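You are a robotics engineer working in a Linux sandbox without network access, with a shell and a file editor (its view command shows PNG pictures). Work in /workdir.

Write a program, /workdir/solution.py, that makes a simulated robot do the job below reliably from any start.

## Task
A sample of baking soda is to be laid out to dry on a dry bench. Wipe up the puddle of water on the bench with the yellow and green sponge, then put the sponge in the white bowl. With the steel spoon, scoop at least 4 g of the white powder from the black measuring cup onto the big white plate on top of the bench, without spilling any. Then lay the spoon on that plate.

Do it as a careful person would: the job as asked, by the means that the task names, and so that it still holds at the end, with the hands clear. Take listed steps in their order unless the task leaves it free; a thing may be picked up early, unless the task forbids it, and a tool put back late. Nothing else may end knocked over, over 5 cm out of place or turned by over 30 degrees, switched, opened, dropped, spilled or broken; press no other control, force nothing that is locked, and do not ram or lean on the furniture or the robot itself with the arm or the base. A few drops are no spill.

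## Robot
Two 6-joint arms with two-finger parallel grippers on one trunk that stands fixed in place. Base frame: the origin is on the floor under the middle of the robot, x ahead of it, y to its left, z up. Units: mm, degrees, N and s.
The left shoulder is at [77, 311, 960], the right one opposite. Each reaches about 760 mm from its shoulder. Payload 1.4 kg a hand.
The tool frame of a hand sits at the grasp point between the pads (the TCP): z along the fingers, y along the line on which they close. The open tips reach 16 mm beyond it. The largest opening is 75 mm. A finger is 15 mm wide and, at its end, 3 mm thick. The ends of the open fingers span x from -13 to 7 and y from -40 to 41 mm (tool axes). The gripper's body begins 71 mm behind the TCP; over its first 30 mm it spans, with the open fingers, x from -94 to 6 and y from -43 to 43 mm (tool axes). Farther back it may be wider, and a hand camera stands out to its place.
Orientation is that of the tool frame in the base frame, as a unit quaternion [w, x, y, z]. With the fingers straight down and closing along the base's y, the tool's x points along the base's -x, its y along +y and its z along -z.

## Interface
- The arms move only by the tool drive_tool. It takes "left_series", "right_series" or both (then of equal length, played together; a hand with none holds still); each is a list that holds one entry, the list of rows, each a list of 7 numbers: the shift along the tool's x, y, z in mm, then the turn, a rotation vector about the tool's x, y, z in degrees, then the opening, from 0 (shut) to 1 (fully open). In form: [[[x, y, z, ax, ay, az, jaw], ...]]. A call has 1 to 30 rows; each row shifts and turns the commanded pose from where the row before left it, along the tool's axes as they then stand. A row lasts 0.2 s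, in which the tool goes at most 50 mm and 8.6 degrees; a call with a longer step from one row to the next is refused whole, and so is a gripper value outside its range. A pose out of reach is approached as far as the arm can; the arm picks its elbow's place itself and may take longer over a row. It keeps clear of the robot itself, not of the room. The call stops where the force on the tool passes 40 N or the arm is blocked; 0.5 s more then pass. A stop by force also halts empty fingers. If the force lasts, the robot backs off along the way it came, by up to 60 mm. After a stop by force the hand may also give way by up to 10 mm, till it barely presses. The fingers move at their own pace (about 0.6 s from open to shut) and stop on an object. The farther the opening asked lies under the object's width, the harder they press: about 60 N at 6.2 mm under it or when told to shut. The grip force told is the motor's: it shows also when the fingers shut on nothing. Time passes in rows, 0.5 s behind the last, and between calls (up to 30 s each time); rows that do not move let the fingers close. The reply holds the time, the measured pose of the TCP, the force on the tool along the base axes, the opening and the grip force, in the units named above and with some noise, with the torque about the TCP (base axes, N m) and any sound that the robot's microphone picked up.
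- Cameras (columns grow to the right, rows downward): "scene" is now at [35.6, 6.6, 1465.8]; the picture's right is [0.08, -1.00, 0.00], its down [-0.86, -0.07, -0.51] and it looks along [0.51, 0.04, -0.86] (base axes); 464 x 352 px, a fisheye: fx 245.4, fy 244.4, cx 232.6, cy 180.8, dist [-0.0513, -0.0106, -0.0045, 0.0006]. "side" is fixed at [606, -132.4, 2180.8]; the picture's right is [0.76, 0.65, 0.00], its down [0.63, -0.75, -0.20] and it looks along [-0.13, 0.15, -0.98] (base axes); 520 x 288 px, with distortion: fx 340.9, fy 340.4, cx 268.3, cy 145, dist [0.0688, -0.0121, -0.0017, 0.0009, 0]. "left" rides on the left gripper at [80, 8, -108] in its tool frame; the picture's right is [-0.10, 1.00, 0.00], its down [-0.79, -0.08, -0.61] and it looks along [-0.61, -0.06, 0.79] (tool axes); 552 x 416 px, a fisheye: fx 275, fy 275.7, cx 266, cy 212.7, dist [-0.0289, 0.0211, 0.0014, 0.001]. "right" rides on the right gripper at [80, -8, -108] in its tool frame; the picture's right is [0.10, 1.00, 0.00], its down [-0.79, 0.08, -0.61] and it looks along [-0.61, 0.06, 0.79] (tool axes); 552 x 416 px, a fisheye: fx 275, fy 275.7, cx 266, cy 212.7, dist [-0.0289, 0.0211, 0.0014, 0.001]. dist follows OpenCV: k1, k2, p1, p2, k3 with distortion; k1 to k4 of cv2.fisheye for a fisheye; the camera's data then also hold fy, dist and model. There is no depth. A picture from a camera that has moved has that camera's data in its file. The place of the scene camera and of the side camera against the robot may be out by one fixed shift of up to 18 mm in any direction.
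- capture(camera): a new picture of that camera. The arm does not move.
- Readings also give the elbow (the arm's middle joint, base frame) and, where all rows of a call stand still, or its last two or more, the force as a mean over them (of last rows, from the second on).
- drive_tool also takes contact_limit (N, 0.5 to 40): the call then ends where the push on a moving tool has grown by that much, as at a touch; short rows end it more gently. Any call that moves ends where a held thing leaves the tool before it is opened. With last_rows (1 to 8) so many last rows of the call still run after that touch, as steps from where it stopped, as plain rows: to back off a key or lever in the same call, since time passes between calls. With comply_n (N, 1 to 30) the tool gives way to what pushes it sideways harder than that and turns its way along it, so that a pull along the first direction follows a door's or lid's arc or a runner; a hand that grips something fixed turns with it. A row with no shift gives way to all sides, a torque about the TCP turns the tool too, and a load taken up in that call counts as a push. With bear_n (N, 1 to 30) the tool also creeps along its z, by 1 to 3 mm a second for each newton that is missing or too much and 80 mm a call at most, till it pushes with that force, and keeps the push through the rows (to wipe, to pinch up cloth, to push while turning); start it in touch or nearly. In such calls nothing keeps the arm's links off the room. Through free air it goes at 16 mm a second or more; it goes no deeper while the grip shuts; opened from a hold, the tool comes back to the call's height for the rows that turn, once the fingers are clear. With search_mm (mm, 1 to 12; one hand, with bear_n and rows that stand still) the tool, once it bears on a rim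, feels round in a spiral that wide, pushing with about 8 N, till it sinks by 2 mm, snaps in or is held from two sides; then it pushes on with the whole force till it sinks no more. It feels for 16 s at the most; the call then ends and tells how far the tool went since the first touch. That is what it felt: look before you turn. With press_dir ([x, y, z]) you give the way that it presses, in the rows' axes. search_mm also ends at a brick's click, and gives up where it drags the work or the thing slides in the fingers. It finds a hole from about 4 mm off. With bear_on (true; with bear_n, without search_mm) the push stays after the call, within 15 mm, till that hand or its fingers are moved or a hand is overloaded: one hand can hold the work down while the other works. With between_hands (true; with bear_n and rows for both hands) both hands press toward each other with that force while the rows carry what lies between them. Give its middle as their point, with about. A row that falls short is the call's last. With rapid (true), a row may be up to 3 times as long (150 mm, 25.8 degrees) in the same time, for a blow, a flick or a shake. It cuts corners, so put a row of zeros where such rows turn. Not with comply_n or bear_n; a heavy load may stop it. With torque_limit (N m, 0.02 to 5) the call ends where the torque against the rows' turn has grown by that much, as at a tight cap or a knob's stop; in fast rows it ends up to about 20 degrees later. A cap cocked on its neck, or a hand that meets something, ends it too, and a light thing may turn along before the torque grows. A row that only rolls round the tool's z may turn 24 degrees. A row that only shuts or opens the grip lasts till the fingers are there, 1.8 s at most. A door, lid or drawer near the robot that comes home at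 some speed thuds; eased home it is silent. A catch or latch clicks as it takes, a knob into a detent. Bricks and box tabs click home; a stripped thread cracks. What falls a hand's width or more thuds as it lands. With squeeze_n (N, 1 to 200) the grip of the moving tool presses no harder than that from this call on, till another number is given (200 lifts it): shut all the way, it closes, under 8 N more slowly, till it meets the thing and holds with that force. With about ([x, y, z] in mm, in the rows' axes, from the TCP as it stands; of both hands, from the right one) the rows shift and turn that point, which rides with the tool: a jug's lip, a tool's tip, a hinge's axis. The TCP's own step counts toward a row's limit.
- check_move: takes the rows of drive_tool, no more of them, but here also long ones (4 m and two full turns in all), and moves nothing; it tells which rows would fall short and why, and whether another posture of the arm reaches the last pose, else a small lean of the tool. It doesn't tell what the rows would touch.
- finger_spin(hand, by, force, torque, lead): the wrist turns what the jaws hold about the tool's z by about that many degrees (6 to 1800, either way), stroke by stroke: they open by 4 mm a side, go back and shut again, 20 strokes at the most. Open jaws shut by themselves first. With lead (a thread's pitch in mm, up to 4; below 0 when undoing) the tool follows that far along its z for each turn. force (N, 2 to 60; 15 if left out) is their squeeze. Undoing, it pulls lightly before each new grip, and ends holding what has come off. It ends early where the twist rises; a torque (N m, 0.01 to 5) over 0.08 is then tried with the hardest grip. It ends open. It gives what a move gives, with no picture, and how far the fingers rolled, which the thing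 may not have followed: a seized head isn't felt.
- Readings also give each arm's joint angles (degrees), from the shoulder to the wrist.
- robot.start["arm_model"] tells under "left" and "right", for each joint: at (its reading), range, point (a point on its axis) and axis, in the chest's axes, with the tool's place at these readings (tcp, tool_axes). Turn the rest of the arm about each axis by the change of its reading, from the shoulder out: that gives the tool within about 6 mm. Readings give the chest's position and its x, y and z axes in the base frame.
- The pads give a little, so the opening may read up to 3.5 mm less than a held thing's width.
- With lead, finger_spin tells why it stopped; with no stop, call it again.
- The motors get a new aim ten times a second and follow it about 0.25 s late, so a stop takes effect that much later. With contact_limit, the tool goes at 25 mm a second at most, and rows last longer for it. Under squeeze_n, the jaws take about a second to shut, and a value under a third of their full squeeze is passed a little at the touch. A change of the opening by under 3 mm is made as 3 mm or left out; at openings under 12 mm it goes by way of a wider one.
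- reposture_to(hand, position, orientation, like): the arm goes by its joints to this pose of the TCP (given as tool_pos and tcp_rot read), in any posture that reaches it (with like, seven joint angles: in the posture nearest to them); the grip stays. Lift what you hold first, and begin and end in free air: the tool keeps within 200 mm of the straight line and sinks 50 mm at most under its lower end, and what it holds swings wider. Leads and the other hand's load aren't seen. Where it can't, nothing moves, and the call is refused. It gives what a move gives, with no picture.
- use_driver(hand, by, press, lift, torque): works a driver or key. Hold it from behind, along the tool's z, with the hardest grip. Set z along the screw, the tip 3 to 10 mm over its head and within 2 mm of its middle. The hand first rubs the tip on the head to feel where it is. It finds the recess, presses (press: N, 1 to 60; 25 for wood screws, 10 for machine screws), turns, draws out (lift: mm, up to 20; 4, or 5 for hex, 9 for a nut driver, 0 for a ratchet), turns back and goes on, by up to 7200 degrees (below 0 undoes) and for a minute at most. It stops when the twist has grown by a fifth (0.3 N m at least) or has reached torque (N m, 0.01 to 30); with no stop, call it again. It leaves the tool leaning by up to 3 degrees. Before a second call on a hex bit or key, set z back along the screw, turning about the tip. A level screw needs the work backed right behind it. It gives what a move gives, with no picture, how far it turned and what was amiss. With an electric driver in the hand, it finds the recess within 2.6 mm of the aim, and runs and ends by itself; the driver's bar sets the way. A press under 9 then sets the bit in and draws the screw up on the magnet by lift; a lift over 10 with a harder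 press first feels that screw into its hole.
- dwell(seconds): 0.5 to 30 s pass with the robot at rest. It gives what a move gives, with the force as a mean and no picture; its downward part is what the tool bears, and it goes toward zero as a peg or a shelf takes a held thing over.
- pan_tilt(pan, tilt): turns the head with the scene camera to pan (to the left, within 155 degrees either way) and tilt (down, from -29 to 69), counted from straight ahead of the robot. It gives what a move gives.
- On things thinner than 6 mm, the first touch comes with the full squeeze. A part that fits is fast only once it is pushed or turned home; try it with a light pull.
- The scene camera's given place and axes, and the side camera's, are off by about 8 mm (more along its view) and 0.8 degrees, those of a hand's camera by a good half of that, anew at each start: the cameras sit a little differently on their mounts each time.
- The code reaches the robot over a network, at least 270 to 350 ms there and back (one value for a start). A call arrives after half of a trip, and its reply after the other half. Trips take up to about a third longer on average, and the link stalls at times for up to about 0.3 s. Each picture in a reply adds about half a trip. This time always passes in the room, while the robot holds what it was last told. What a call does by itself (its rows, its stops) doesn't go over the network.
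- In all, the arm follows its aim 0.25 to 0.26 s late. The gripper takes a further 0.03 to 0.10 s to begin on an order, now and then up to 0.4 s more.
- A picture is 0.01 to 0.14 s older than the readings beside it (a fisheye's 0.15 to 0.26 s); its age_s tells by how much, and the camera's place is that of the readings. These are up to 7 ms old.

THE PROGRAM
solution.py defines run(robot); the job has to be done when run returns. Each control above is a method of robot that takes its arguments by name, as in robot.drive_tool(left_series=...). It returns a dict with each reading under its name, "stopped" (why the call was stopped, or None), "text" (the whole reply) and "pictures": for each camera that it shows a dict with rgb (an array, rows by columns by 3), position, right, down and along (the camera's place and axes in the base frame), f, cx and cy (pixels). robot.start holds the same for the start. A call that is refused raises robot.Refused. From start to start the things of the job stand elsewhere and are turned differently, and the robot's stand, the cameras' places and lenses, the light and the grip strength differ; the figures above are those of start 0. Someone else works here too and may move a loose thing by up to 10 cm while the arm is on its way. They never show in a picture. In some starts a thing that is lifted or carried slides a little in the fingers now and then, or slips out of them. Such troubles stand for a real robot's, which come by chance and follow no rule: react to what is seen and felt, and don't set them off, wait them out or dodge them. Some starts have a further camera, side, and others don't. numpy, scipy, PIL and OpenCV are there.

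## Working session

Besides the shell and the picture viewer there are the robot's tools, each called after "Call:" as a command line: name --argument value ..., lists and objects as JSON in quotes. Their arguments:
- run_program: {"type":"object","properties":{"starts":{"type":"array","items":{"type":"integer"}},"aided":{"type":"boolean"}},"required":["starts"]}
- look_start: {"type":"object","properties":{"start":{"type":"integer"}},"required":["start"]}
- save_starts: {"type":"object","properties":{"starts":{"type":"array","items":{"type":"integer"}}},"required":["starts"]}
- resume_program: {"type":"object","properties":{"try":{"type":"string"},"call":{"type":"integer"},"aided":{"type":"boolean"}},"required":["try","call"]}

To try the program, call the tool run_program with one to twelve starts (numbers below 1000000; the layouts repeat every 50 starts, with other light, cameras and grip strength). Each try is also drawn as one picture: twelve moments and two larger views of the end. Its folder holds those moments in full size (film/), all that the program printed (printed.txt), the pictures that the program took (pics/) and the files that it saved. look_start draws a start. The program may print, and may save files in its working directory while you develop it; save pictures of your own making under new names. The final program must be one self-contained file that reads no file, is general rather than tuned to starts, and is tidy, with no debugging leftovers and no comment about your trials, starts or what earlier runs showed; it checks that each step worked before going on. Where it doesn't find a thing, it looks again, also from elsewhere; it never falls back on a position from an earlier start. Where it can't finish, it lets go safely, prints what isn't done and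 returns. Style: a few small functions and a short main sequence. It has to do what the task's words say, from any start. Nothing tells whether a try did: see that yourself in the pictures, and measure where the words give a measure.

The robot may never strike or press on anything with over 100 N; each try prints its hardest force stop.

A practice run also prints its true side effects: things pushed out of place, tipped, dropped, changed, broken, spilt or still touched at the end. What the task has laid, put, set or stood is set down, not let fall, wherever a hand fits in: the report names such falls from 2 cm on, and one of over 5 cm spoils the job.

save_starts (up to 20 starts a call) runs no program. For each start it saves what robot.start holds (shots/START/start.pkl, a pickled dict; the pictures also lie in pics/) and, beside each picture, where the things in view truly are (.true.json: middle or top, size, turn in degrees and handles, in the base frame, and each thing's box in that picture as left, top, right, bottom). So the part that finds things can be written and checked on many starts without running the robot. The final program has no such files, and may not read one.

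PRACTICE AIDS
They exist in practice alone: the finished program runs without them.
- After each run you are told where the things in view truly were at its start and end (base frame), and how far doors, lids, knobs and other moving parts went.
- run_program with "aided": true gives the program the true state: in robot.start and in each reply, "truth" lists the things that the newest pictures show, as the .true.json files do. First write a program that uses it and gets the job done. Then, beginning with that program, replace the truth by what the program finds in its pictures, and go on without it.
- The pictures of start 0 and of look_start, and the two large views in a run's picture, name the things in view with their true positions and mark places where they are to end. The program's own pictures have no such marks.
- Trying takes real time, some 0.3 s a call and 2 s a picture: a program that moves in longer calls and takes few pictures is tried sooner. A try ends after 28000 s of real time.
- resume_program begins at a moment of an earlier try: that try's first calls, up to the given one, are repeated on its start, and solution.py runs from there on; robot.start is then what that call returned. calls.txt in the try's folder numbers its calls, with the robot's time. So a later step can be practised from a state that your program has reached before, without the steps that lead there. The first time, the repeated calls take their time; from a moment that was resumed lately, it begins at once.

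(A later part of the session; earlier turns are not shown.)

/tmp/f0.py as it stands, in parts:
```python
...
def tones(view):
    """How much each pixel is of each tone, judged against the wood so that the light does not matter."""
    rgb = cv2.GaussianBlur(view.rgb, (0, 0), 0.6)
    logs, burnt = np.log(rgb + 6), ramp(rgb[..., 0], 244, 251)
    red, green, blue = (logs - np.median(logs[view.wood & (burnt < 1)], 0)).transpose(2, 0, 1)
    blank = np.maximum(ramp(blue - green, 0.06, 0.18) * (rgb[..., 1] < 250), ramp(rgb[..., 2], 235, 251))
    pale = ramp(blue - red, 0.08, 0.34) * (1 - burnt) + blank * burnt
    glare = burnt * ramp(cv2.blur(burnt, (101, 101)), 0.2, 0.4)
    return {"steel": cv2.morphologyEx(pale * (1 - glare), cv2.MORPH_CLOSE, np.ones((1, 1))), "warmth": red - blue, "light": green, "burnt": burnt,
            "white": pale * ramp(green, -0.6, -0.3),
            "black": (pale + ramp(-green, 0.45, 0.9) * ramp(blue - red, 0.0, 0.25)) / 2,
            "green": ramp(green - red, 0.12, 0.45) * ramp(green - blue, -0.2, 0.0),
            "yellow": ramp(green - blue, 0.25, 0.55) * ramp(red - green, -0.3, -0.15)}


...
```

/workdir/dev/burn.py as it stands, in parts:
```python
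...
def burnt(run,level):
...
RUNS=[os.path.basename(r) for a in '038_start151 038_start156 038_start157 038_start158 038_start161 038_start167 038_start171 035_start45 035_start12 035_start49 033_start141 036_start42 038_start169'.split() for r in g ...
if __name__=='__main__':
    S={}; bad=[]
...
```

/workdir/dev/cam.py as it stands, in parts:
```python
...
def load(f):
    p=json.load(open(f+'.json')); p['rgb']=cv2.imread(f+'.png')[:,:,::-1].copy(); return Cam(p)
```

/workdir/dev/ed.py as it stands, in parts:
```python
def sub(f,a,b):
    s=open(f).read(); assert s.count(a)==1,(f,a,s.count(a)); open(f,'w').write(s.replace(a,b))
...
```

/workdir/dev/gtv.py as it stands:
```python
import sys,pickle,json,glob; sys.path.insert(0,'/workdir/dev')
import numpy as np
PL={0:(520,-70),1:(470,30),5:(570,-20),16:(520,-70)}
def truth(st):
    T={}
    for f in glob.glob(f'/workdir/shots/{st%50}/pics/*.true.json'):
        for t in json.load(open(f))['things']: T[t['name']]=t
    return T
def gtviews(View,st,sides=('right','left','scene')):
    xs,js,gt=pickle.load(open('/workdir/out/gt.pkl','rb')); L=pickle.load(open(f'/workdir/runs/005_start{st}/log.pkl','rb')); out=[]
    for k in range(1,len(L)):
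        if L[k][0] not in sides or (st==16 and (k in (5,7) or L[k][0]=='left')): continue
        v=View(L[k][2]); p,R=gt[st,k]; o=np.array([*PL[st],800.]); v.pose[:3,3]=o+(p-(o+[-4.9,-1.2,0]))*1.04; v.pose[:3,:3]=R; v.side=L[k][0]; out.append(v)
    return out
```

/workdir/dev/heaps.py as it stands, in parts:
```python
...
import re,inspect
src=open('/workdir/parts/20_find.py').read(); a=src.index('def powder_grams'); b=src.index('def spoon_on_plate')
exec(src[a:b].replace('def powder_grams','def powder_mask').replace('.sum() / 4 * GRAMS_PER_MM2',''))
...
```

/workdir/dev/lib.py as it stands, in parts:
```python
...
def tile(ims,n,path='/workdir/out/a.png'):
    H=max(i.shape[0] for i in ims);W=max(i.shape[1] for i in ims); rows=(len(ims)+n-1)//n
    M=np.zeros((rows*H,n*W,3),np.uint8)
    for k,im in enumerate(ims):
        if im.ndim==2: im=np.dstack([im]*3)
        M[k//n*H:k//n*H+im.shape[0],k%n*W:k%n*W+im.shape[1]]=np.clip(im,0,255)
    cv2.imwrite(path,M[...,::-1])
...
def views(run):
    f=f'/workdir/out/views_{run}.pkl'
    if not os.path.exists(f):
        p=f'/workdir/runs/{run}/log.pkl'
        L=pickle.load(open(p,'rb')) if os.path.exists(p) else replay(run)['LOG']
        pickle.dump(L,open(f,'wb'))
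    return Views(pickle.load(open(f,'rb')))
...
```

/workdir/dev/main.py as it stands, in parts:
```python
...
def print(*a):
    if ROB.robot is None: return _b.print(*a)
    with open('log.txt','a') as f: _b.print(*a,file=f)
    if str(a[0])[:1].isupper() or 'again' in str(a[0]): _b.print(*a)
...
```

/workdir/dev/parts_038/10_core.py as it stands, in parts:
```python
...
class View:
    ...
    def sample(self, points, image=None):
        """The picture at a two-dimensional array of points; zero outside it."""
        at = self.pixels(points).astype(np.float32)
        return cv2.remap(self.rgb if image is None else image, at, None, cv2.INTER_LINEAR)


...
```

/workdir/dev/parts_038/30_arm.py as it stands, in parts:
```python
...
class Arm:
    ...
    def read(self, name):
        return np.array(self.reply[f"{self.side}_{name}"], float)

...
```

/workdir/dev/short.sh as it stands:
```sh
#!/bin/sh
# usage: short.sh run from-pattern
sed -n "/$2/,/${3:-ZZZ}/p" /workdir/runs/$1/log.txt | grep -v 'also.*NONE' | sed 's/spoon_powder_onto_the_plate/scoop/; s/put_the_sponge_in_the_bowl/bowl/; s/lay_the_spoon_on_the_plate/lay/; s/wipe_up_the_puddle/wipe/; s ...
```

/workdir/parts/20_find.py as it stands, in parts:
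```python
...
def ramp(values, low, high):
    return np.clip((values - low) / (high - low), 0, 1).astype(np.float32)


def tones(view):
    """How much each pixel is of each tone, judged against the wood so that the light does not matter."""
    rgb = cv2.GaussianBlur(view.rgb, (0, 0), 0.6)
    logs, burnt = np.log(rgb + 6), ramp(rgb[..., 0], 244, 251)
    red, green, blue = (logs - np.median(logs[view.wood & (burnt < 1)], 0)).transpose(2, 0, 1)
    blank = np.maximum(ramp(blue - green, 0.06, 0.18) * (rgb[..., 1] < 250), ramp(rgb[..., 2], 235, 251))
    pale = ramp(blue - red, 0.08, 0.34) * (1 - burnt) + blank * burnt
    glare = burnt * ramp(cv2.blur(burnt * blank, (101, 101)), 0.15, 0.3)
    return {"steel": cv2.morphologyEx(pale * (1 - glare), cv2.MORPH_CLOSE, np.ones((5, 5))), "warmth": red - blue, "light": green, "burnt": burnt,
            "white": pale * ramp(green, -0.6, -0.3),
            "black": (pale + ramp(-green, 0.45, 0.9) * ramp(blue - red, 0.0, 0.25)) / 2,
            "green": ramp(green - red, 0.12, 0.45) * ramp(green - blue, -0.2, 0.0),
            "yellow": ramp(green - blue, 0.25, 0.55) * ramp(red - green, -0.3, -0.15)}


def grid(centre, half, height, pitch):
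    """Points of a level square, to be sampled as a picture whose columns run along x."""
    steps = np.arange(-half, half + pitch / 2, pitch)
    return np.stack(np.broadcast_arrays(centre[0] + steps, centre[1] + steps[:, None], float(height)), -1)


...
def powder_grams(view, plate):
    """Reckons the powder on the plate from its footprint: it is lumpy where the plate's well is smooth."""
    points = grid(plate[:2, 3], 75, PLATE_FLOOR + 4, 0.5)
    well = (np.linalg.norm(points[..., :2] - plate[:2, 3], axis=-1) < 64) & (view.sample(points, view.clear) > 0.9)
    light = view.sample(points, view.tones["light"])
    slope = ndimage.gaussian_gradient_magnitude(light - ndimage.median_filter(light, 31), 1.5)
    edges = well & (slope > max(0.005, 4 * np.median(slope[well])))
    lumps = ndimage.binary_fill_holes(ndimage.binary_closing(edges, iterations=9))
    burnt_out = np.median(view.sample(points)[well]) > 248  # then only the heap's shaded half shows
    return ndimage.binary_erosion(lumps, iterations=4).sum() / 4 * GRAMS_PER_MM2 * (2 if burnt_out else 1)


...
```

```bash
cd /workdir && bash dev/short.sh 038_start153 "find spoon" | head -120
```

```text
 find spoon view 13 [ 305. -140.9 800. 94.6] 0.72 0.99 OK
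[71] 171s pick_up/approach r [ 312. -223. 866.] miss [ 0. -2. -1.] F [-0. 0. 2.] gap 29.8 
 also plate view 14 [519.1 -30.5 800. 1.3] 0.73 0.83 OK
 also cup view 14 [ 471.9 -260.7 800. -170.5] 0.7 0.94 OK
 find spoon view 14 [ 306.8 -144.1 800. 94.4] 0.57 0.93 OK
[74] 178s pick_up r [ 312. -225. 819.] miss [-1. -1. -0.] F [-0. 0. 2.] gap 29.8 
 STOP 77 stopped in row 7 (right hand): the held thing left the tool; the comma [ 313. -224. 863.]
[77] 183s pick_up r [ 313. -224. 863.] miss [ 1. -1. -4.] F [ 1. 0. -1.] gap 0.0 stopped in row 7 (right hand): the held thing lef
Trying again, as the spoon slipped out of the fingers.
[79] 191s pick_up/locate/look_at r [ 306. -144. 959.] miss [-1. -0. -1.] F [ 0. -0. 0.] gap 0.0 
 also plate view 15 [523.5 -21.3 800. 0.7] 0.4 0.56 OK
 also cup view 15 [ 477.7 -255.2 800. -166.8] 0.75 0.99 OK
 find spoon view 15 [ 314.6 -146.1 800. 93.5] 0.67 0.88 OK
[84] 205s pick_up/approach r [ 319. -228. 867.] miss [-0. -2. 0.] F [ 0. -0. 1.] gap 30.1 
 also plate view 16 [521.5 -29.9 800. -0.9] 0.73 0.83 OK
 also cup view 16 [ 474.6 -261.6 800. -169.5] 0.74 0.93 OK
 find spoon view 16 [ 313.8 -152.5 800. 93.2] 0.68 0.73 OK
[87] 211s pick_up/approach r [ 316. -232. 867.] miss [-2. 0. -0.] F [-0. 1. 1.] gap 30.1 
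 also plate view 17 [522.4 -29.3 800. -0.9] 0.71 0.76 OK
 also cup view 17 [ 475.6 -262. 800. -168.9] 0.72 0.93 OK
 find spoon view 17 [ 315.2 -151.9 800. 93. ] 0.67 0.72 OK
[90] 217s pick_up r [ 320. -232. 819.] miss [ 0. -0. 0.] F [-0. -1. 1.] gap 30.1 
[94] 224s pick_up r [ 321. -232. 867.] miss [ 2. -0. -0.] F [-0. -0. -2.] gap 7.5 
[96] 230s scoop/sight_spoon r [ 349. -375. 905.] miss [ 1. -2. -0.] F [-3. 3. -1.] gap 7.5 
 inhand view 18 1.0 [ 2.5 6.2 -1.5 16. 3.1 2.7] along -83
Trying again, as the spoon did not sit right in the fingers.
[99] 239s put_back r [ 318. -231. 859.] miss [-1. 1. 0.] F [ 0. -1. 1.] gap 7.4 
[101] 243s put_back r [ 318. -231. 819.] miss [-1. 1. -0.] F [-0. -1. 2.] gap 7.4 
[105] 251s put_back/let_go r [ 319. -230. 886.] miss [1. 0. 2.] F [-0. -1. -2.] gap 30.4 
[107] 258s pick_up/locate/look_at r [ 315. -152. 961.] miss [-0. 0. 1.] F [-2. -2. -1.] gap 30.4 
 also cup view 19 [ 476.6 -255.2 800. -166.7] 0.74 0.98 OK
 find spoon view 19 [ 311.1 -146.2 800. 95. ] 0.65 0.88 OK
[111] 270s pick_up/approach r [ 317. -226. 868.] miss [-1. -1. 1.] F [0. 1. 1.] gap 30.4 
 also plate view 20 [521.3 -27.6 800. -2. ] 0.76 0.87 OK
 also cup view 20 [ 474.5 -261.1 800. -170.3] 0.73 1.0 OK
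 find spoon view 20 [ 311. -151.3 800. 94.7] 0.64 0.96 OK
[114] 277s pick_up r [ 318. -231. 820.] miss [ 0. -0. 1.] F [ 0. -0. 2.] gap 30.4 
[118] 284s pick_up r [ 319. -232. 867.] miss [ 2. -0. 0.] F [ 1. 2. -2.] gap 7.0 
[120] 290s scoop/sight_spoon r [ 348. -373. 905.] miss [ 1. -1. -1.] F [-2. 4. -1.] gap 7.0 
 inhand view 21 0.99 [ 1. 7.2 -1.3 20.6 5.2 2.9] along -81
Trying again, as the spoon did not sit right in the fingers.
[123] 299s put_back r [ 316. -231. 859.] miss [-1. 0. -1.] F [ 1. -0. 2.] gap 7.0 
[125] 303s put_back r [ 317. -230. 820.] miss [-1. 1. 0.] F [-0. 1. 2.] gap 7.0 
[129] 311s put_back/let_go r [ 317. -229. 885.] miss [1. 0. 0.] F [ 0. -0. -2.] gap 30.1 
[131] 318s pick_up/locate/look_at r [ 311. -151. 961.] miss [ 0. -0. 1.] F [-4. -3. -1.] gap 30.1 
 also cup view 22 [ 475.7 -255.2 800. -166.7] 0.74 0.98 OK
 find spoon view 22 [ 295.4 -149.8 800. 101.4] 0.48 0.88 OK
[135] 330s pick_up/approach r [ 310. -229. 866.] miss [-1. -1. -1.] F [0. 0. 1.] gap 30.1 
 also plate view 23 [520.8 -26.9 800. -0. ] 0.76 0.9 OK
 also cup view 23 [ 473.9 -260.7 800. -168.6] 0.51 0.74 OK
 find spoon view 23 [ 315.1 -280.6 800. -83.3] 0.38 0.35 NONE
[138] 341s pick_up/approach/locate/look_at r [ 295. -150. 961.] miss [-0. 0. 1.] F [-3. -2. -2.] gap 30.1 
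 also cup view 24 [ 475.5 -254.9 800. -166.7] 0.73 1.0 OK
 find spoon view 24 [ 295.8 -149.3 800. 101.2] 0.54 0.94 OK
[141] 351s pick_up/approach r [ 311. -228. 867.] miss [-1. -1. 0.] F [-2. -0. 2.] gap 30.1 
[143] 355s pick_up r [ 312. -229. 820.] miss [ 0. -1. 1.] F [-1. -1. 2.] gap 30.1 
[147] 363s pick_up r [ 313. -228. 866.] miss [ 2. -1. -1.] F [ 0. 0. -2.] gap 7.2 
[149] 368s scoop/sight_spoon r [ 349. -374. 904.] miss [ 2. -0. -1.] F [-2. 4. 0.] gap 7.2 
 inhand view 25 0.95 [ -2.5 -3.7 -1. -10.5 1.4 -2.4] along -78
Trying again, as the spoon did not sit right in the fingers.
[152] 377s put_back r [ 311. -227. 859.] miss [-0. 1. 0.] F [-0. 0. 2.] gap 7.2 
[154] 381s put_back r [ 311. -227. 819.] miss [-0. 1. 0.] F [ 1. -1. 1.] gap 7.2 
[158] 388s put_back/let_go r [ 311. -226. 885.] miss [1. 0. 1.] F [ 1. -1. -2.] gap 30.2 
[160] 396s pick_up/locate/look_at r [ 296. -149. 960.] miss [ 1. 1. -0.] F [-1. -2. -0.] gap 30.2 
 also cup view 26 [ 475.3 -255.3 800. -166.6] 0.73 1.0 OK
 find spoon view 26 [ 298.6 -148.7 800. 99.8] 0.6 0.98 OK
[164] 408s pick_up/approach r [ 312. -227. 867.] miss [0. 0. 0.] F [-0. 0. 1.] gap 30.2 
 also plate view 27 [520.6 -27.6 800. -2.3] 0.78 0.9 OK
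 also cup view 27 [ 473.7 -261. 800. -171.4] 0.56 0.87 OK
 find spoon view 27 [ 314.6 -270.2 800. -83.3] 0.45 0.39 NONE
[167] 418s pick_up/approach/locate/look_at r [ 300. -149. 960.] miss [ 1. 0. -0.] F [-2. -2. -1.] gap 30.2 
 also cup view 28 [ 476.1 -255.5 800. -166.7] 0.74 1.0 OK
 find spoon view 28 [ 299.1 -148.9 800. 99.8] 0.59 0.99 OK
[170] 429s pick_up/approach r [ 312. -228. 868.] miss [-0. -0. 1.] F [-0. -0. 2.] gap 30.2 
[172] 433s pick_up r [ 313. -228. 819.] miss [1. 0. 0.] F [-1. -2. 2.] gap 30.2 
[176] 440s pick_up r [ 316. -228. 867.] miss [ 3. -0. 0.] F [ 1. 0. -2.] gap 7.2 
[178] 446s scoop/sight_spoon r [ 349. -373. 904.] miss [ 2. -1. -1.] F [-2. 3. -1.] gap 7.2 
 inhand view 29 0.97 [-1.6 -2.4 -1.2 -6.5 0.9 -1.8] along -78
[181] 453s scoop/approach r [ 473. -315. 902.] miss [-0. 0. 0.] F [-7. 2. -3.] gap 7.2 
 also cup view 30 [ 477. -259.5 800. -167.2] 0.69 0.99 OK
 find cup view 30 [ 477. -259.5 800. -167.2] 0.69 0.99 OK
[188] 486s scoop r [ 473. -345. 902.] miss [ 0. -1. -0.] F [-3. 2. -1.] gap 7.2 
[190] 495s scoop/approach r [ 511. -130. 904.] miss [ 1. 0. -1.] F [-4. 0. -1.] gap 7.2 
 also plate view 31 [521.8 -22.2 800. 0.3] 0.9 1.0 OK
 find plate view 31 [521.8 -22.2 800. 0.3] 0.9 1.0 OK
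[195] 516s scoop r [517. -34. 928.] miss [-1. 1. -2.] F [ 3. 3. -0.] gap 7.0 
[198] 528s scoop r [ 507. -132. 905.] miss [ 0. -1. 0.] F [ 5. 0. -1.] gap 7.0 
[200] 532s scoop/approach r [ 452. -119. 904.] miss [-2. 0. 0.] F [ 1. -1. -2.] gap 7.0 
 also plate view 32 [520.5 -22.3 800. 0.1] 0.87 1.0 OK
 find plate view 32 [520.5 -22.3 800. 0.1] 0.87 1.0 OK
About 11 g of powder are on the plate.
[203] 539s lay/approach r [493. -85. 905.] miss [2. 0. 4.] F [-6. -2. -1.] gap 7.0 
 also plate view 33 [521.5 -22.5 800. 0.1] 0.91 1.0 OK
 find plate view 33 [521.5 -22.5 800. 0.1] 0.91 1.0 OK
[206] 546s lay r [494. -85. 841.] miss [ 2. -0. 3.] F [-1. -0. 2.] gap 7.0 
[210] 554s lay/let_go r [496. -86. 904.] miss [ 1. -0. -0.] F [-0. 0. -2.] gap 26.1 
[212] 562s is_put_away/look_at r [472. -51. 982.] miss [1. 1. 2.] F [4. 2. 2.] gap 26.1 
 also plate view 34 [524.4 -21.1 800. 0.9] 0.83 0.98 OK
[215] 570s park r [ 248. -426. 1000.] miss [-2. -0. -0.] F [ 2. -1. 2.] gap 26.1 
The job is done.
```

```bash
cd /workdir && cat dev/vs.py; python3 dev/vs.py 038_start153 3 0.9 16,20,23,27,21,29; tail -30 runs/038_start153/*.txt | grep -i -A12 "truly\|true" | head -40; ls runs/038_start153
```

```text
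exec(open('/workdir/dev/lib.py').read())
# vs.py run ncols scale k,k,k [x0,y0,x1,y1]
V=views(sys.argv[1]); sc=float(sys.argv[3]); x0,y0,x1,y1=eval(sys.argv[5]) if len(sys.argv)>5 else (0,0,552,416)
tile([label(cv2.resize(V.L[k]['rgb'][y0:y1,x0:x1],None,fx=sc,fy=sc,interpolation=cv2.INTER_CUBIC if sc>1 else cv2.INTER_AREA),k) for k in eval('['+sys.argv[4]+']')],int(sys.argv[2]))
calls.pkl
calls.txt
film
film.png
log.pkl
log.txt
pics
printed.txt
solution.pytail: option used in invalid context -- 3
```

View /workdir/out/a.png

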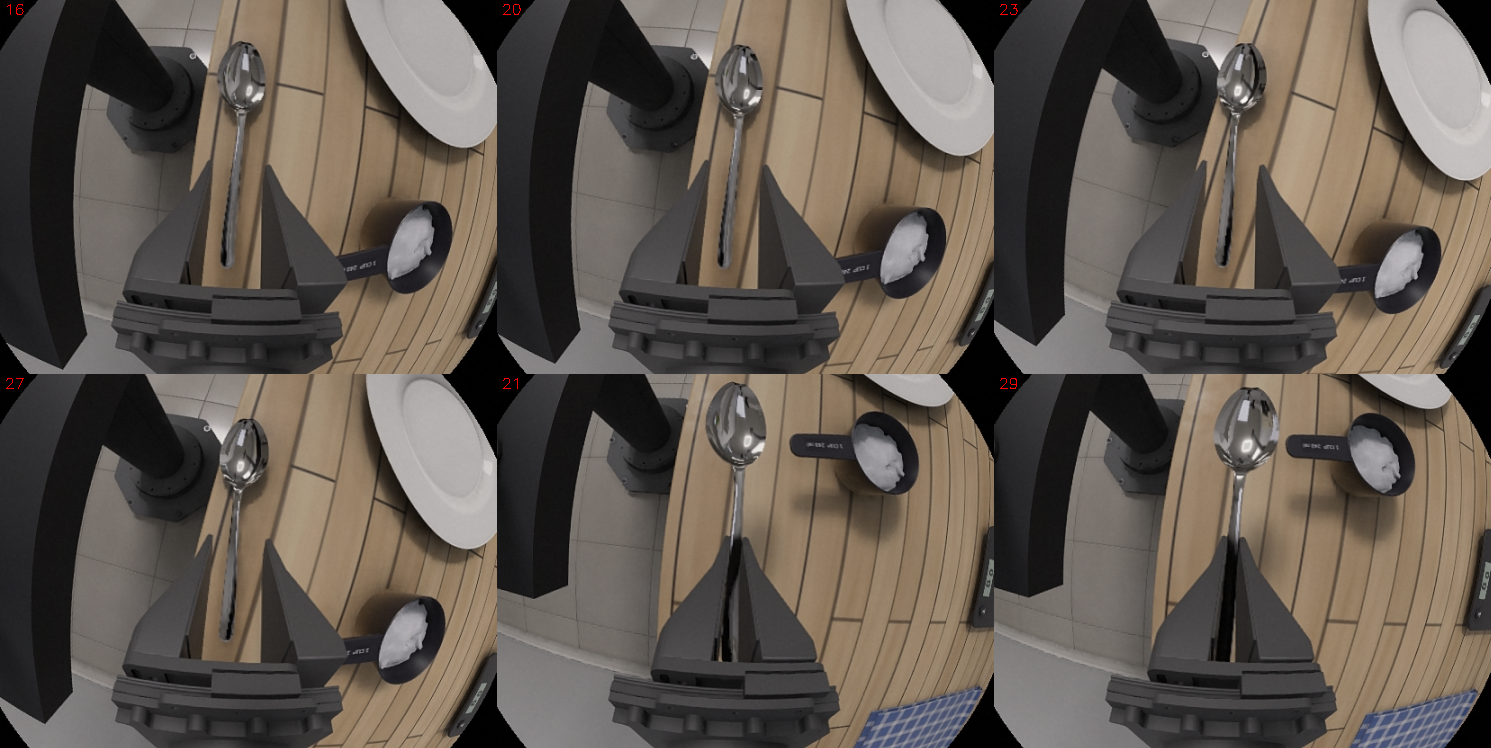

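```bash
cd /workdir && for r in runs/03[0-8]_start*; do [ -f $r/log.txt ] || continue; echo -n "$(basename $r | sed 's/_start/:/') "; grep -E "inhand|Trying again" $r/log.txt | awk '/inhand/{gsub(/[\[\]]/," "); printf "r%s(%s) ", $8, $4} /Trying/{printf "<%s> ", $6}'; echo; done | column -c 200
```

```text
bash: column: command not found
```

```bash
cd /workdir && for r in runs/03[0-8]_start*; do [ -f $r/log.txt ] || continue; echo -n "$(basename $r | sed 's/_start/:/') "; grep -E "inhand|Trying again" $r/log.txt | awk '/inhand/{gsub(/[\[\]]/," "); printf "r%s ", $8} /Trying/{printf "<%s> ", $6}'; echo -n "| "; done
```

```text
031:104 r0.1 | 031:112 | 031:113 r0. | 032:121 r1.1 | 032:122 r-0.1 | 032:124 r0.1 | 032:125 r0. | 032:126 r0.4 | 032:127 r0.3 | 032:128 r-0.1 | 032:129 r0.1 | 032:130 r0.1 | 032:131 r3.2 <arm> r0.4 | 032:132 r0.4 | 032:133 r0. | 033:134 r0.2 | 033:135 r-0.2 | 033:136 r-0.3 | 033:137 r-0.8 | 033:138 r-0.2 | 033:140 r5.2 | 033:141 r0.6 | 033:142 r0.3 r1.1 | 033:143 r-1.3 | 033:145 r-1. | 033:146 r-2.4 | 033:163 r-0.1 | 034:14 r0.2 | 034:15 r0.1 | 034:20 r-1.4 | 034:4 r0.2 | 034:42 r-24. <slipped> | 034:45 r15.6 | 035:12 r0.9 | 035:26 r1.1 | 035:38 r0.2 r0.4 | 035:42 r1.4 r0. r0.2 r0.2 r0.5 r-0.7 r0.1 r-0.2 | 035:45 r0.8 | 035:47 r-0.3 | 035:48 r0. | 035:49 r2.3 | 036:42 <lay> r14.2 r6.5 <did> r0.3 | 037:2 <> <> r-3.8 | 037:35 | 037:9 <> <> r2.9 | 038:151 r0.7 | 038:153 <slipped> r16. <did> r20.6 <did> r-10.5 <did> r-6.5 | 038:156 r1.4 | 038:157 r0.1 | 038:158 r-0.9 | 038:160 r-0.2 | 038:161 r-0.2 | 038:167 r-0.1 | 038:168 r0. | 038:169 | 038:171 r-0.1 | 038:172 r-0.1 | 
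```

```bash
cd /workdir && cat > dev/t40.py <<'EOF'
import pickle,glob,os,re,numpy as np
for r in sorted(glob.glob('/workdir/runs/03[3-8]_start*')):
    if not os.path.exists(r+'/calls.pkl'): continue
    log=open(r+'/log.txt').read()
    m=re.findall(r'\[(\d+)\] \d+s \S*sight_spoon (\w).*\n\s+inhand view \d+ \S+ \[(.*)\] along',log)
    if not m: continue
    C=pickle.load(open(r+'/calls.pkl','rb'))
    out=[]
    for n,s,v in m[:4]:
        side={'l':'left','r':'right'}[s]; rep=C[int(n)][2]; v=np.array(v.split(),float)
        out.append(f"{s} g{rep[side+'_finger_gap']} F{rep[side+'_gripper_force']:.0f} roll{v[3]:.0f} p{v[4]:.0f} z{v[2]:.0f}")
    print(os.path.basename(r)[:3],os.path.basename(r)[9:],' | '.join(out))
EOF
python3 dev/t40.py
```

```text
035 12 r g7.8 F58 roll1 p-10 z4
035 26 r g7.8 F59 roll1 p3 z-3
035 38 r g8.1 F58 roll0 p7 z-4 | r g8.1 F58 roll0 p3 z-5
035 42 r g7.9 F54 roll1 p6 z-11 | r g7.9 F54 roll0 p5 z-9 | r g7.6 F53 roll0 p10 z-21 | r g7.3 F54 roll0 p12 z-25
035 45 r g8.2 F50 roll1 p3 z1
035 47 r g7.8 F55 roll-0 p2 z-1
035 48 r g8.2 F50 roll0 p1 z2
035 49 r g8.4 F58 roll2 p7 z-3
036 42 r g8.2 F54 roll14 p-1 z1 | r g7.9 F54 roll6 p-4 z5 | r g7.9 F54 roll0 p0 z-0
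037 2 r g7.8 F58 roll-4 p-0 z-4
037 9 r g8.4 F52 roll3 p-0 z1
038 151 r g8.3 F50 roll1 p4 z-3
038 153 r g7.5 F56 roll16 p3 z-2 | r g7.0 F56 roll21 p5 z-1 | r g7.2 F56 roll-10 p1 z-1 | r g7.2 F56 roll-6 p1 z-1
038 156 r g8.2 F53 roll1 p-1 z2
038 157 r g8.0 F55 roll0 p3 z-5
038 158 r g8.0 F50 roll-1 p2 z-2
038 160 r g8.1 F54 roll-0 p2 z-4
038 161 r g8.3 F51 roll-0 p2 z-3
038 167 r g8.3 F60 roll-0 p0 z-0
038 168 r g8.0 F60 roll0 p12 z-26
038 171 r g8.1 F52 roll-0 p2 z-3
038 172 r g8.2 F50 roll-0 p2 z1
```

```bash
cd /workdir && cp /tmp/f0.py parts/20_find.py && cat dev/ed.py dev/e.py | head -30; python3 - <<'EOF'
p='/workdir/parts/20_find.py'; s=open(p).read()
old='''    return {"steel": cv2.morphologyEx(pale * (1 - glare), cv2.MORPH_CLOSE, np.ones((1, 1))), "warmth": red - blue, "light": green, "burnt": burnt,
'''
new='''    return {"steel": pale * (1 - glare), "warmth": red - blue, "light": green, "burnt": burnt,
'''
assert old in s; open(p,'w').write(s.replace(old,new))
EOF
(time python3 dev/burn.py spoon,hand,cup 0) 2>&1 | tail -12 &
(time python3 dev/burn.py plate,bowl,sponge 0) 2>&1 | tail -12; wait
```

```text
def sub(f,a,b):
    s=open(f).read(); assert s.count(a)==1,(f,a,s.count(a)); open(f,'w').write(s.replace(a,b))
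C,F,A,J=['/workdir/parts/'+n for n in ('10_core.py','20_find.py','30_arm.py','40_job.py')]
exec(open('/workdir/dev/ed.py').read())
sub(F,'''    logs = np.log(cv2.GaussianBlur(view.rgb, (0, 0), 0.6) + 6)
    red, green, blue = (logs - np.median(logs[view.wood], 0)).transpose(2, 0, 1)
    pale = ramp(blue - red, 0.08, 0.34)
    return {"pale": pale, "warmth": red - blue, "light": green,
''','''    rgb = cv2.GaussianBlur(view.rgb, (0, 0), 0.6)
    logs, burnt = np.log(rgb + 6), ramp(rgb[..., 0], 244, 251)
    red, green, blue = (logs - np.median(logs[view.wood & (burnt < 1)], 0)).transpose(2, 0, 1)
    blank = np.maximum(ramp(blue - green, 0.06, 0.18) * (rgb[..., 1] < 250), ramp(rgb[..., 2], 235, 251))
    pale = ramp(blue - red, 0.08, 0.34) * (1 - burnt) + blank * burnt
    glare = burnt * ramp(cv2.blur(burnt, (101, 101)), 0.2, 0.4)
    return {"steel": cv2.morphologyEx(pale * (1 - glare), cv2.MORPH_CLOSE, np.ones((1, 1))), "warmth": red - blue, "light": green, "burnt": burnt,
''')
sub(F,'[31.3, 0, 14]]), "pale",','[31.3, 0, 14]]), "steel",')
169:bow23:0.53/0.72/11.3
plate 63 [0.71 0.75 0.85 0.92] [0.97 1.   1.   1.  ] [0.   0.   0.   0.18]
bowl 28 [0.27 0.48 0.61 0.74] [0.63 0.71 0.97 1.  ] [0.   0.   0.1  0.33]
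sponge 26 [0.77 0.83 0.88 0.94] [0.77 0.85 1.   1.  ] [0.  0.  0.  0.1]

real	0m8.739s
user	0m8.150s
sys	0m0.477s
42:spo23:0.24/0.53/None
cup 27 [0.61 0.66 0.71 0.75] [0.94 0.95 0.98 1.  ] [0.  0.  0.  0.1]
spoon 30 [0.24 0.53 0.67 0.74] [0.53 0.8  0.94 0.99] [0.   0.   0.   0.25]
hand 14 [0.   0.   0.03 0.11] [0.89 0.93 0.98 1.  ] [0.02 0.03 0.05 0.11]

real	1m2.336s
user	1m1.427s
sys	0m0.236s
```

```bash
cd /workdir && cat dev/t36.py; grep -n "view 23" runs/036_start42/log.txt runs/038_start169/log.txt; python3 - <<'EOF'
exec(open('/workdir/dev/lib.py').read())
ims=[]
for run,k in (('036_start42',23),('038_start169',23)):
    v=views(run)[k]
    ims+= [v.rgb, v.tones['steel']*255, v.tones['white']*255]
tile([cv2.resize(np.clip(i,0,255).astype(np.uint8),None,fx=.8,fy=.8) for i in ims],3)
EOF
```

```text
exec(open('/workdir/dev/burn.py').read().split("if __name__")[0])
ims=[]
for a in sys.argv[2:]:
    run,k=a.split(':'); V=burnt([r for r in RUNS if r.endswith('start'+run)][0],199); v=V[int(k)]
    ims+= [label(cv2.resize(v.rgb,None,fx=.6,fy=.6,interpolation=cv2.INTER_AREA),a),cv2.resize(255*v.tones[sys.argv[1]],None,fx=.6,fy=.6,interpolation=cv2.INTER_AREA)]
tile(ims,4)
runs/036_start42/log.txt:93:      also plate view 23 [467.8 -69.6 800.   -1.6] 0.68 0.87 OK
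runs/036_start42/log.txt:94:      also cup view 23 [ 349.5 -306.6  800.    -9. ] 0.76 1.0 OK
runs/036_start42/log.txt:95:   find spoon view 23 [ 337.6 -208.7  800.   -75.6] 0.67 0.78 OK
runs/038_start169/log.txt:59:   find bowl view 23 [625.2 123.6 800.  -78.6] 0.36 0.67 OK
```

View /workdir/out/a.png

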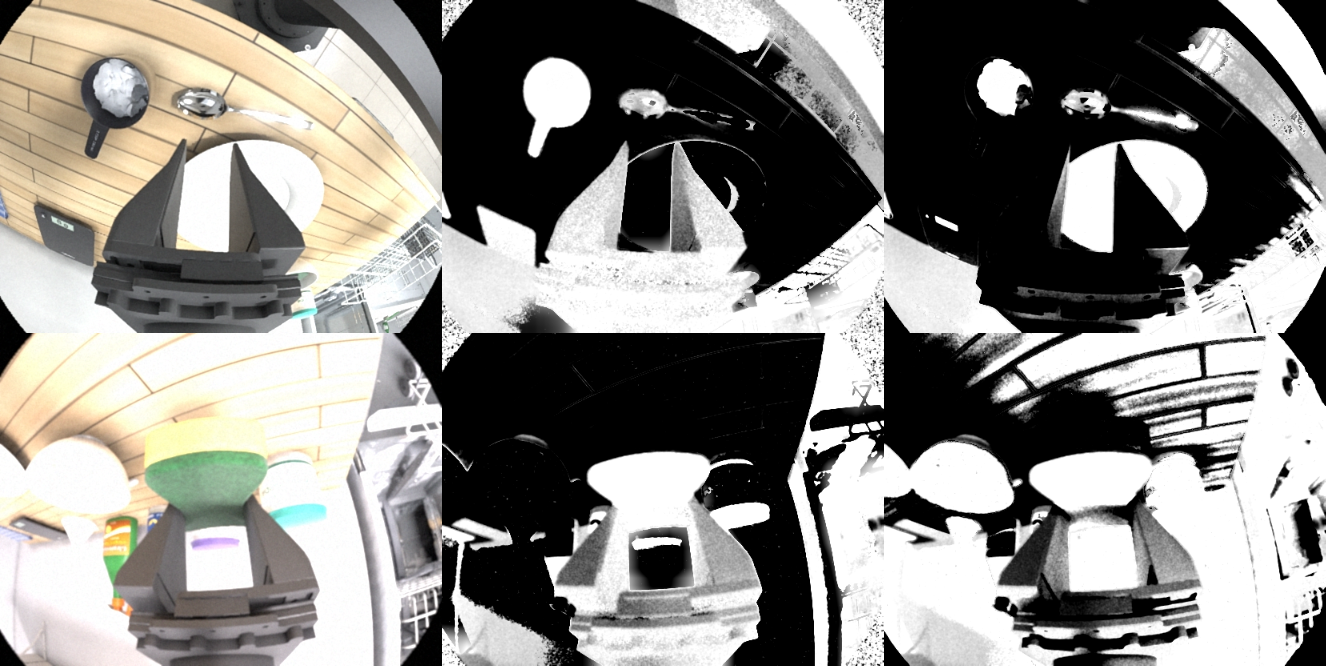

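```bash
cd /workdir && cat > dev/t41.py <<'EOF'
import sys
src=open('/workdir/dev/burn.py').read()
head,tail=src.split("if __name__=='__main__':")
exec(head)
G=sys.argv[3]
code=open('/workdir/parts/20_find.py').read(); a=code.index('def tones'); b=code.index('def grid')
exec(code[a:b].replace('glare = burnt * ramp(cv2.blur(burnt, (101, 101)), 0.2, 0.4)','glare = '+G))
print('==',G,sys.argv[2])
exec('if 1:'+tail)
EOF
for G in 'burnt*ramp(cv2.blur(burnt,(101,101)),0.2,0.4)' 'burnt*ramp(cv2.blur(burnt,(101,101)),0.45,0.65)' 'cv2.dilate(cv2.morphologyEx(burnt*blank,cv2.MORPH_OPEN,np.ones((11,11))),np.ones((9,9)))*burnt' 'burnt*ramp(burnt[view.wood].mean(),0.3,0.5)'; do python3 dev/t41.py spoon,hand 0 "$G" > /tmp/a0 & python3 dev/t41.py spoon,hand 199 "$G" > /tmp/a1; wait; cat /tmp/a0 /tmp/a1 | cut -c1-600; done
```

```text
== burnt*ramp(cv2.blur(burnt,(101,101)),0.2,0.4) 0
42:spo23:0.24/0.53/None
spoon 30 [0.24 0.53 0.67 0.74] [0.53 0.8  0.94 0.99] [0.   0.   0.   0.25]
hand 14 [0.   0.   0.03 0.11] [0.89 0.93 0.98 1.  ] [0.02 0.03 0.05 0.11]
== burnt*ramp(cv2.blur(burnt,(101,101)),0.2,0.4) 199
157:hand15:0.81/1/r-1 158:hand15:0.72/5/r-15 161:hand15:0.81/5/r-0 171:hand16:0.69/4/r-0 45:hand15:0.79/2/r-0 49:hand15:0.73/1/r0 141:hand16:0.82/3/r-1 42:spo16:0.26/0.23/None 42:spo23:0.36/0.33/None 42:hand25:0.73/2/r2
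spoon 30 [0.26 0.36 0.59 0.7 ] [0.23 0.66 0.87 0.96] [0.1  0.1  0.2  1.13]
hand 14 [0.04 0.24 0.93 4.03] [0.69 0.72 0.81 0.92] [0.53 0.82 1.95 4.43]
== burnt*ramp(cv2.blur(burnt,(101,101)),0.45,0.65) 0
42:spo23:0.43/0.16/None
spoon 30 [0.42 0.56 0.67 0.74] [0.16 0.81 0.94 0.99] [0.   0.   0.   0.29]
hand 14 [0.   0.   0.02 0.05] [0.89 0.93 0.98 1.  ] [0.02 0.03 0.05 0.08]
== burnt*ramp(cv2.blur(burnt,(101,101)),0.45,0.65) 199
157:hand15:0.78/1/r-1 158:hand15:0.69/4/r1 161:hand15:0.81/4/r-1 167:hand15:0.82/3/r-0 171:hand16:0.73/3/r0 45:hand15:0.78/3/r0 49:hand15:0.73/2/r1 141:hand16:0.81/1/r-0 42:spo16:0.20/0.44/None 42:spo17:0.42/0.47/None 42:spo23:0.22/0.12/None 42:spo24:0.62/0.39/None 42:hand25:0.78/15/r-1
spoon 30 [0.2  0.4  0.64 0.72] [0.12 0.47 0.9  0.97] [ 0.   0.1  0.2 99. ]
hand 14 [0.01 0.04 0.62 1.11] [0.69 0.73 0.81 0.89] [0.36 0.72 2.61 4.26]
== cv2.dilate(cv2.morphologyEx(burnt*blank,cv2.MORPH_OPEN,np.ones((11,11))),np.ones((9,9)))*burnt 0

spoon 30 [0.42 0.59 0.67 0.74] [0.73 0.83 0.94 0.99] [0.  0.  0.  0.2]
hand 14 [0.   0.   0.03 0.1 ] [0.89 0.93 0.97 1.  ] [0.02 0.03 0.05 0.08]
== cv2.dilate(cv2.morphologyEx(burnt*blank,cv2.MORPH_OPEN,np.ones((11,11))),np.ones((9,9)))*burnt 199
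156:hand15:0.75/5/r-1 157:hand15:0.64/3/r-0 158:hand15:0.80/2/r-15 161:hand15:0.82/5/r0 171:hand16:0.76/6/r0 45:hand15:0.78/3/r1 12:hand16:0.83/7/r-0 49:hand15:0.75/3/r-1 141:hand16:0.73/1/r1 42:spo16:0.29/0.25/None 42:spo17:0.48/0.68/4.9 42:spo23:0.45/0.35/None
spoon 30 [0.29 0.45 0.67 0.76] [0.25 0.69 0.9  0.96] [0.   0.09 0.25 1.66]
hand 14 [0.07 0.07 0.47 2.83] [0.64 0.73 0.81 0.89] [0.42 0.98 2.32 6.02]
== burnt*ramp(burnt[view.wood].mean(),0.3,0.5) 0

spoon 30 [0.42 0.54 0.67 0.74] [0.61 0.8  0.94 0.99] [0.  0.  0.  0.2]
hand 14 [0.   0.   0.03 0.1 ] [0.89 0.93 0.98 1.  ] [0.02 0.03 0.05 0.07]
== burnt*ramp(burnt[view.wood].mean(),0.3,0.5) 199
157:hand15:0.81/1/r-1 158:hand15:0.72/5/r-15 161:hand15:0.81/5/r-0 171:hand16:0.69/4/r-0 45:hand15:0.79/2/r-0 49:hand15:0.73/1/r0 141:hand16:0.82/3/r-1 42:spo16:0.34/0.24/None 42:spo17:0.47/0.42/None 42:spo23:0.42/0.33/None 42:hand25:0.73/2/r2
spoon 30 [0.28 0.4  0.6  0.72] [0.24 0.65 0.86 0.96] [ 0.    0.1   0.2  12.78]
hand 14 [0.04 0.24 0.93 4.03] [0.69 0.72 0.81 0.92] [0.53 0.82 1.95 4.43]
```

```bash
cd /workdir && cat > dev/e.py <<'EOF'
exec(open('/workdir/dev/ed.py').read())
sub(F,'''    glare = burnt * ramp(cv2.blur(burnt, (101, 101)), 0.2, 0.4)
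''','''    glare = burnt * ramp(burnt[view.wood].mean(), 0.3, 0.5)  # so much wood is burnt out that highlights tell nothing
''')
sub(F,'''    burnt_out = np.median(view.sample(points)[well]) > 248  # then only the heap's shaded half shows
''','''    burnt_out = np.median(view.sample(points)[well]) > 248  # then only the heap's shaded half shows
''')
EOF
python3 dev/e.py; cat dev/t18.py; bash dev/short.sh 038_start169 "" | head -40; ls runs/038_start169/pics | head -50
```

```text
exec(open('/workdir/dev/lib.py').read())
V=views(sys.argv[1]); near=shift(*eval(sys.argv[3]),800); ims=[]
for k in eval(sys.argv[2]):
    v=V[k]; points,wet=wetness(v,near,200)
    radii = np.linalg.norm(grid((0, 0), 70, 0, 2.0), axis=-1)
    core, around = (cv2.filter2D(np.nan_to_num(wet, nan=hidden).clip(0, 0.12), -1, band / band.sum()) for band, hidden in ((radii < 24, 0.0), (abs(radii - 60) < 10, 0.1)))
    m=np.unravel_index((core - around).argmax(), core.shape); print(k,points[m],round(float(core[m]),3),round(float(around[m]),3))
    im=np.dstack([np.nan_to_num(wet,nan=0)*2000]*3); im[np.isnan(wet)]=(0,0,120)
    p=find_puddle(v,near,200)
    if p is not None:
        print('  ',len(p),p.min(0),p.max(0)); ij=((p[:,:2]-points[0,0,:2])/2).round().astype(int); im[ij[:,1],ij[:,0],0]=255
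    ims+=[label(cv2.resize(up(v.sample(points)),None,fx=2,fy=2),k),cv2.resize(up(im),None,fx=2,fy=2)]
tile(ims,4)
000_left.json
000_left.png
000_right.json
000_right.png
000_scene.json
000_scene.png
000_side.json
000_side.png
001_left.json
001_left.png
002_right.json
002_right.png
009_scene.json
009_scene.png
013_left.json
013_left.png
017_left.json
017_left.png
021_left.json
021_left.png
025_left.json
025_left.png
033_scene.json
033_scene.png
037_left.json
037_left.png
045_scene.json
045_scene.png
049_left.json
049_left.png
052_left.json
052_left.png
057_left.json
057_left.png
061_left.json
061_left.png
065_left.json
065_left.png
069_left.json
069_left.png
073_left.json
073_left.png
077_left.json
077_left.png
081_left.json
081_left.png
085_left.json
085_left.png
088_left.json
088_left.pngsed: -e expression #1, char 0: no previous regular expression
```

```bash
cd /workdir && grep -v "also.*NONE" runs/038_start169/log.txt | cut -c1-130 | head -16; python3 - <<'EOF'
import cv2,numpy as np
R='/workdir/runs/038_start169/pics/'
ims=[cv2.resize(cv2.imread(R+n+'.png'),(552,416)) for n in ('009_scene','021_left','025_left','037_left','002_right','049_left')]
cv2.imwrite('/workdir/out/a.png',np.vstack([np.hstack(ims[:3]),np.hstack(ims[3:])]))
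EOF
```

```text
[4] 5s choose_arms/survey/park l [ 249.  425. 1000.] miss [-1. -1.  0.] F [3. 3. 1.] gap 74.9 
[6] 10s choose_arms/survey/park r [ 250. -426. 1001.] miss [-0. -0.  1.] F [ 2. -1.  2.] gap 74.9 
[10] 21s locate/look_at l [ 396.  -18. 1038.] miss [ 3. -1.  1.] F [-2.  4. -3.] gap 74.9 
      also bowl view 2 [619.5 127.  800.    3.2] 0.38 0.6 OK
   find plate view 2 [469.  -77.9 800.   -0.1] 0.73 1.0 OK
[13] 26s locate/look_at l [561. 136. 949.] miss [0. 4. 2.] F [-5.  1. -2.] gap 74.9 
      also plate view 3 [469.5 -74.7 800.    0.1] 0.82 1.0 OK
   find bowl view 3 [619.1 128.4 800.   -2.8] 0.62 0.93 OK
[16] 33s locate/look_at l [324. 136. 959.] miss [-3. -0. -1.] F [ 2. -2.  0.] gap 74.9 
[19] 38s locate/look_at l [256.   2. 960.] miss [-2. -0. -0.] F [-2.  5. -2.] gap 74.9 
      also plate view 5 [469.  -76.8 800.   -0.2] 0.79 1.0 OK
[22] 45s locate/leads/survey/park l [ 251.  426. 1000.] miss [1. 1. 0.] F [3. 0. 2.] gap 74.9 
[24] 49s locate/leads/survey/park r [ 248. -426. 1000.] miss [-2.  0.  0.] F [2. 1. 1.] gap 74.9 
[28] 56s locate/look_at l [328. 136. 960.] miss [ 1.  1. -0.] F [-3.  2. -1.] gap 74.9 
[31] 62s locate/leads/survey/park l [ 249.  427. 1000.] miss [-1.  1. -0.] F [3. 1. 2.] gap 74.9 
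[33] 65s locate/leads/survey/park r [ 249. -425. 1000.] miss [-1.  1.  0.] F [-0. -1. -0.] gap 74.9 
```

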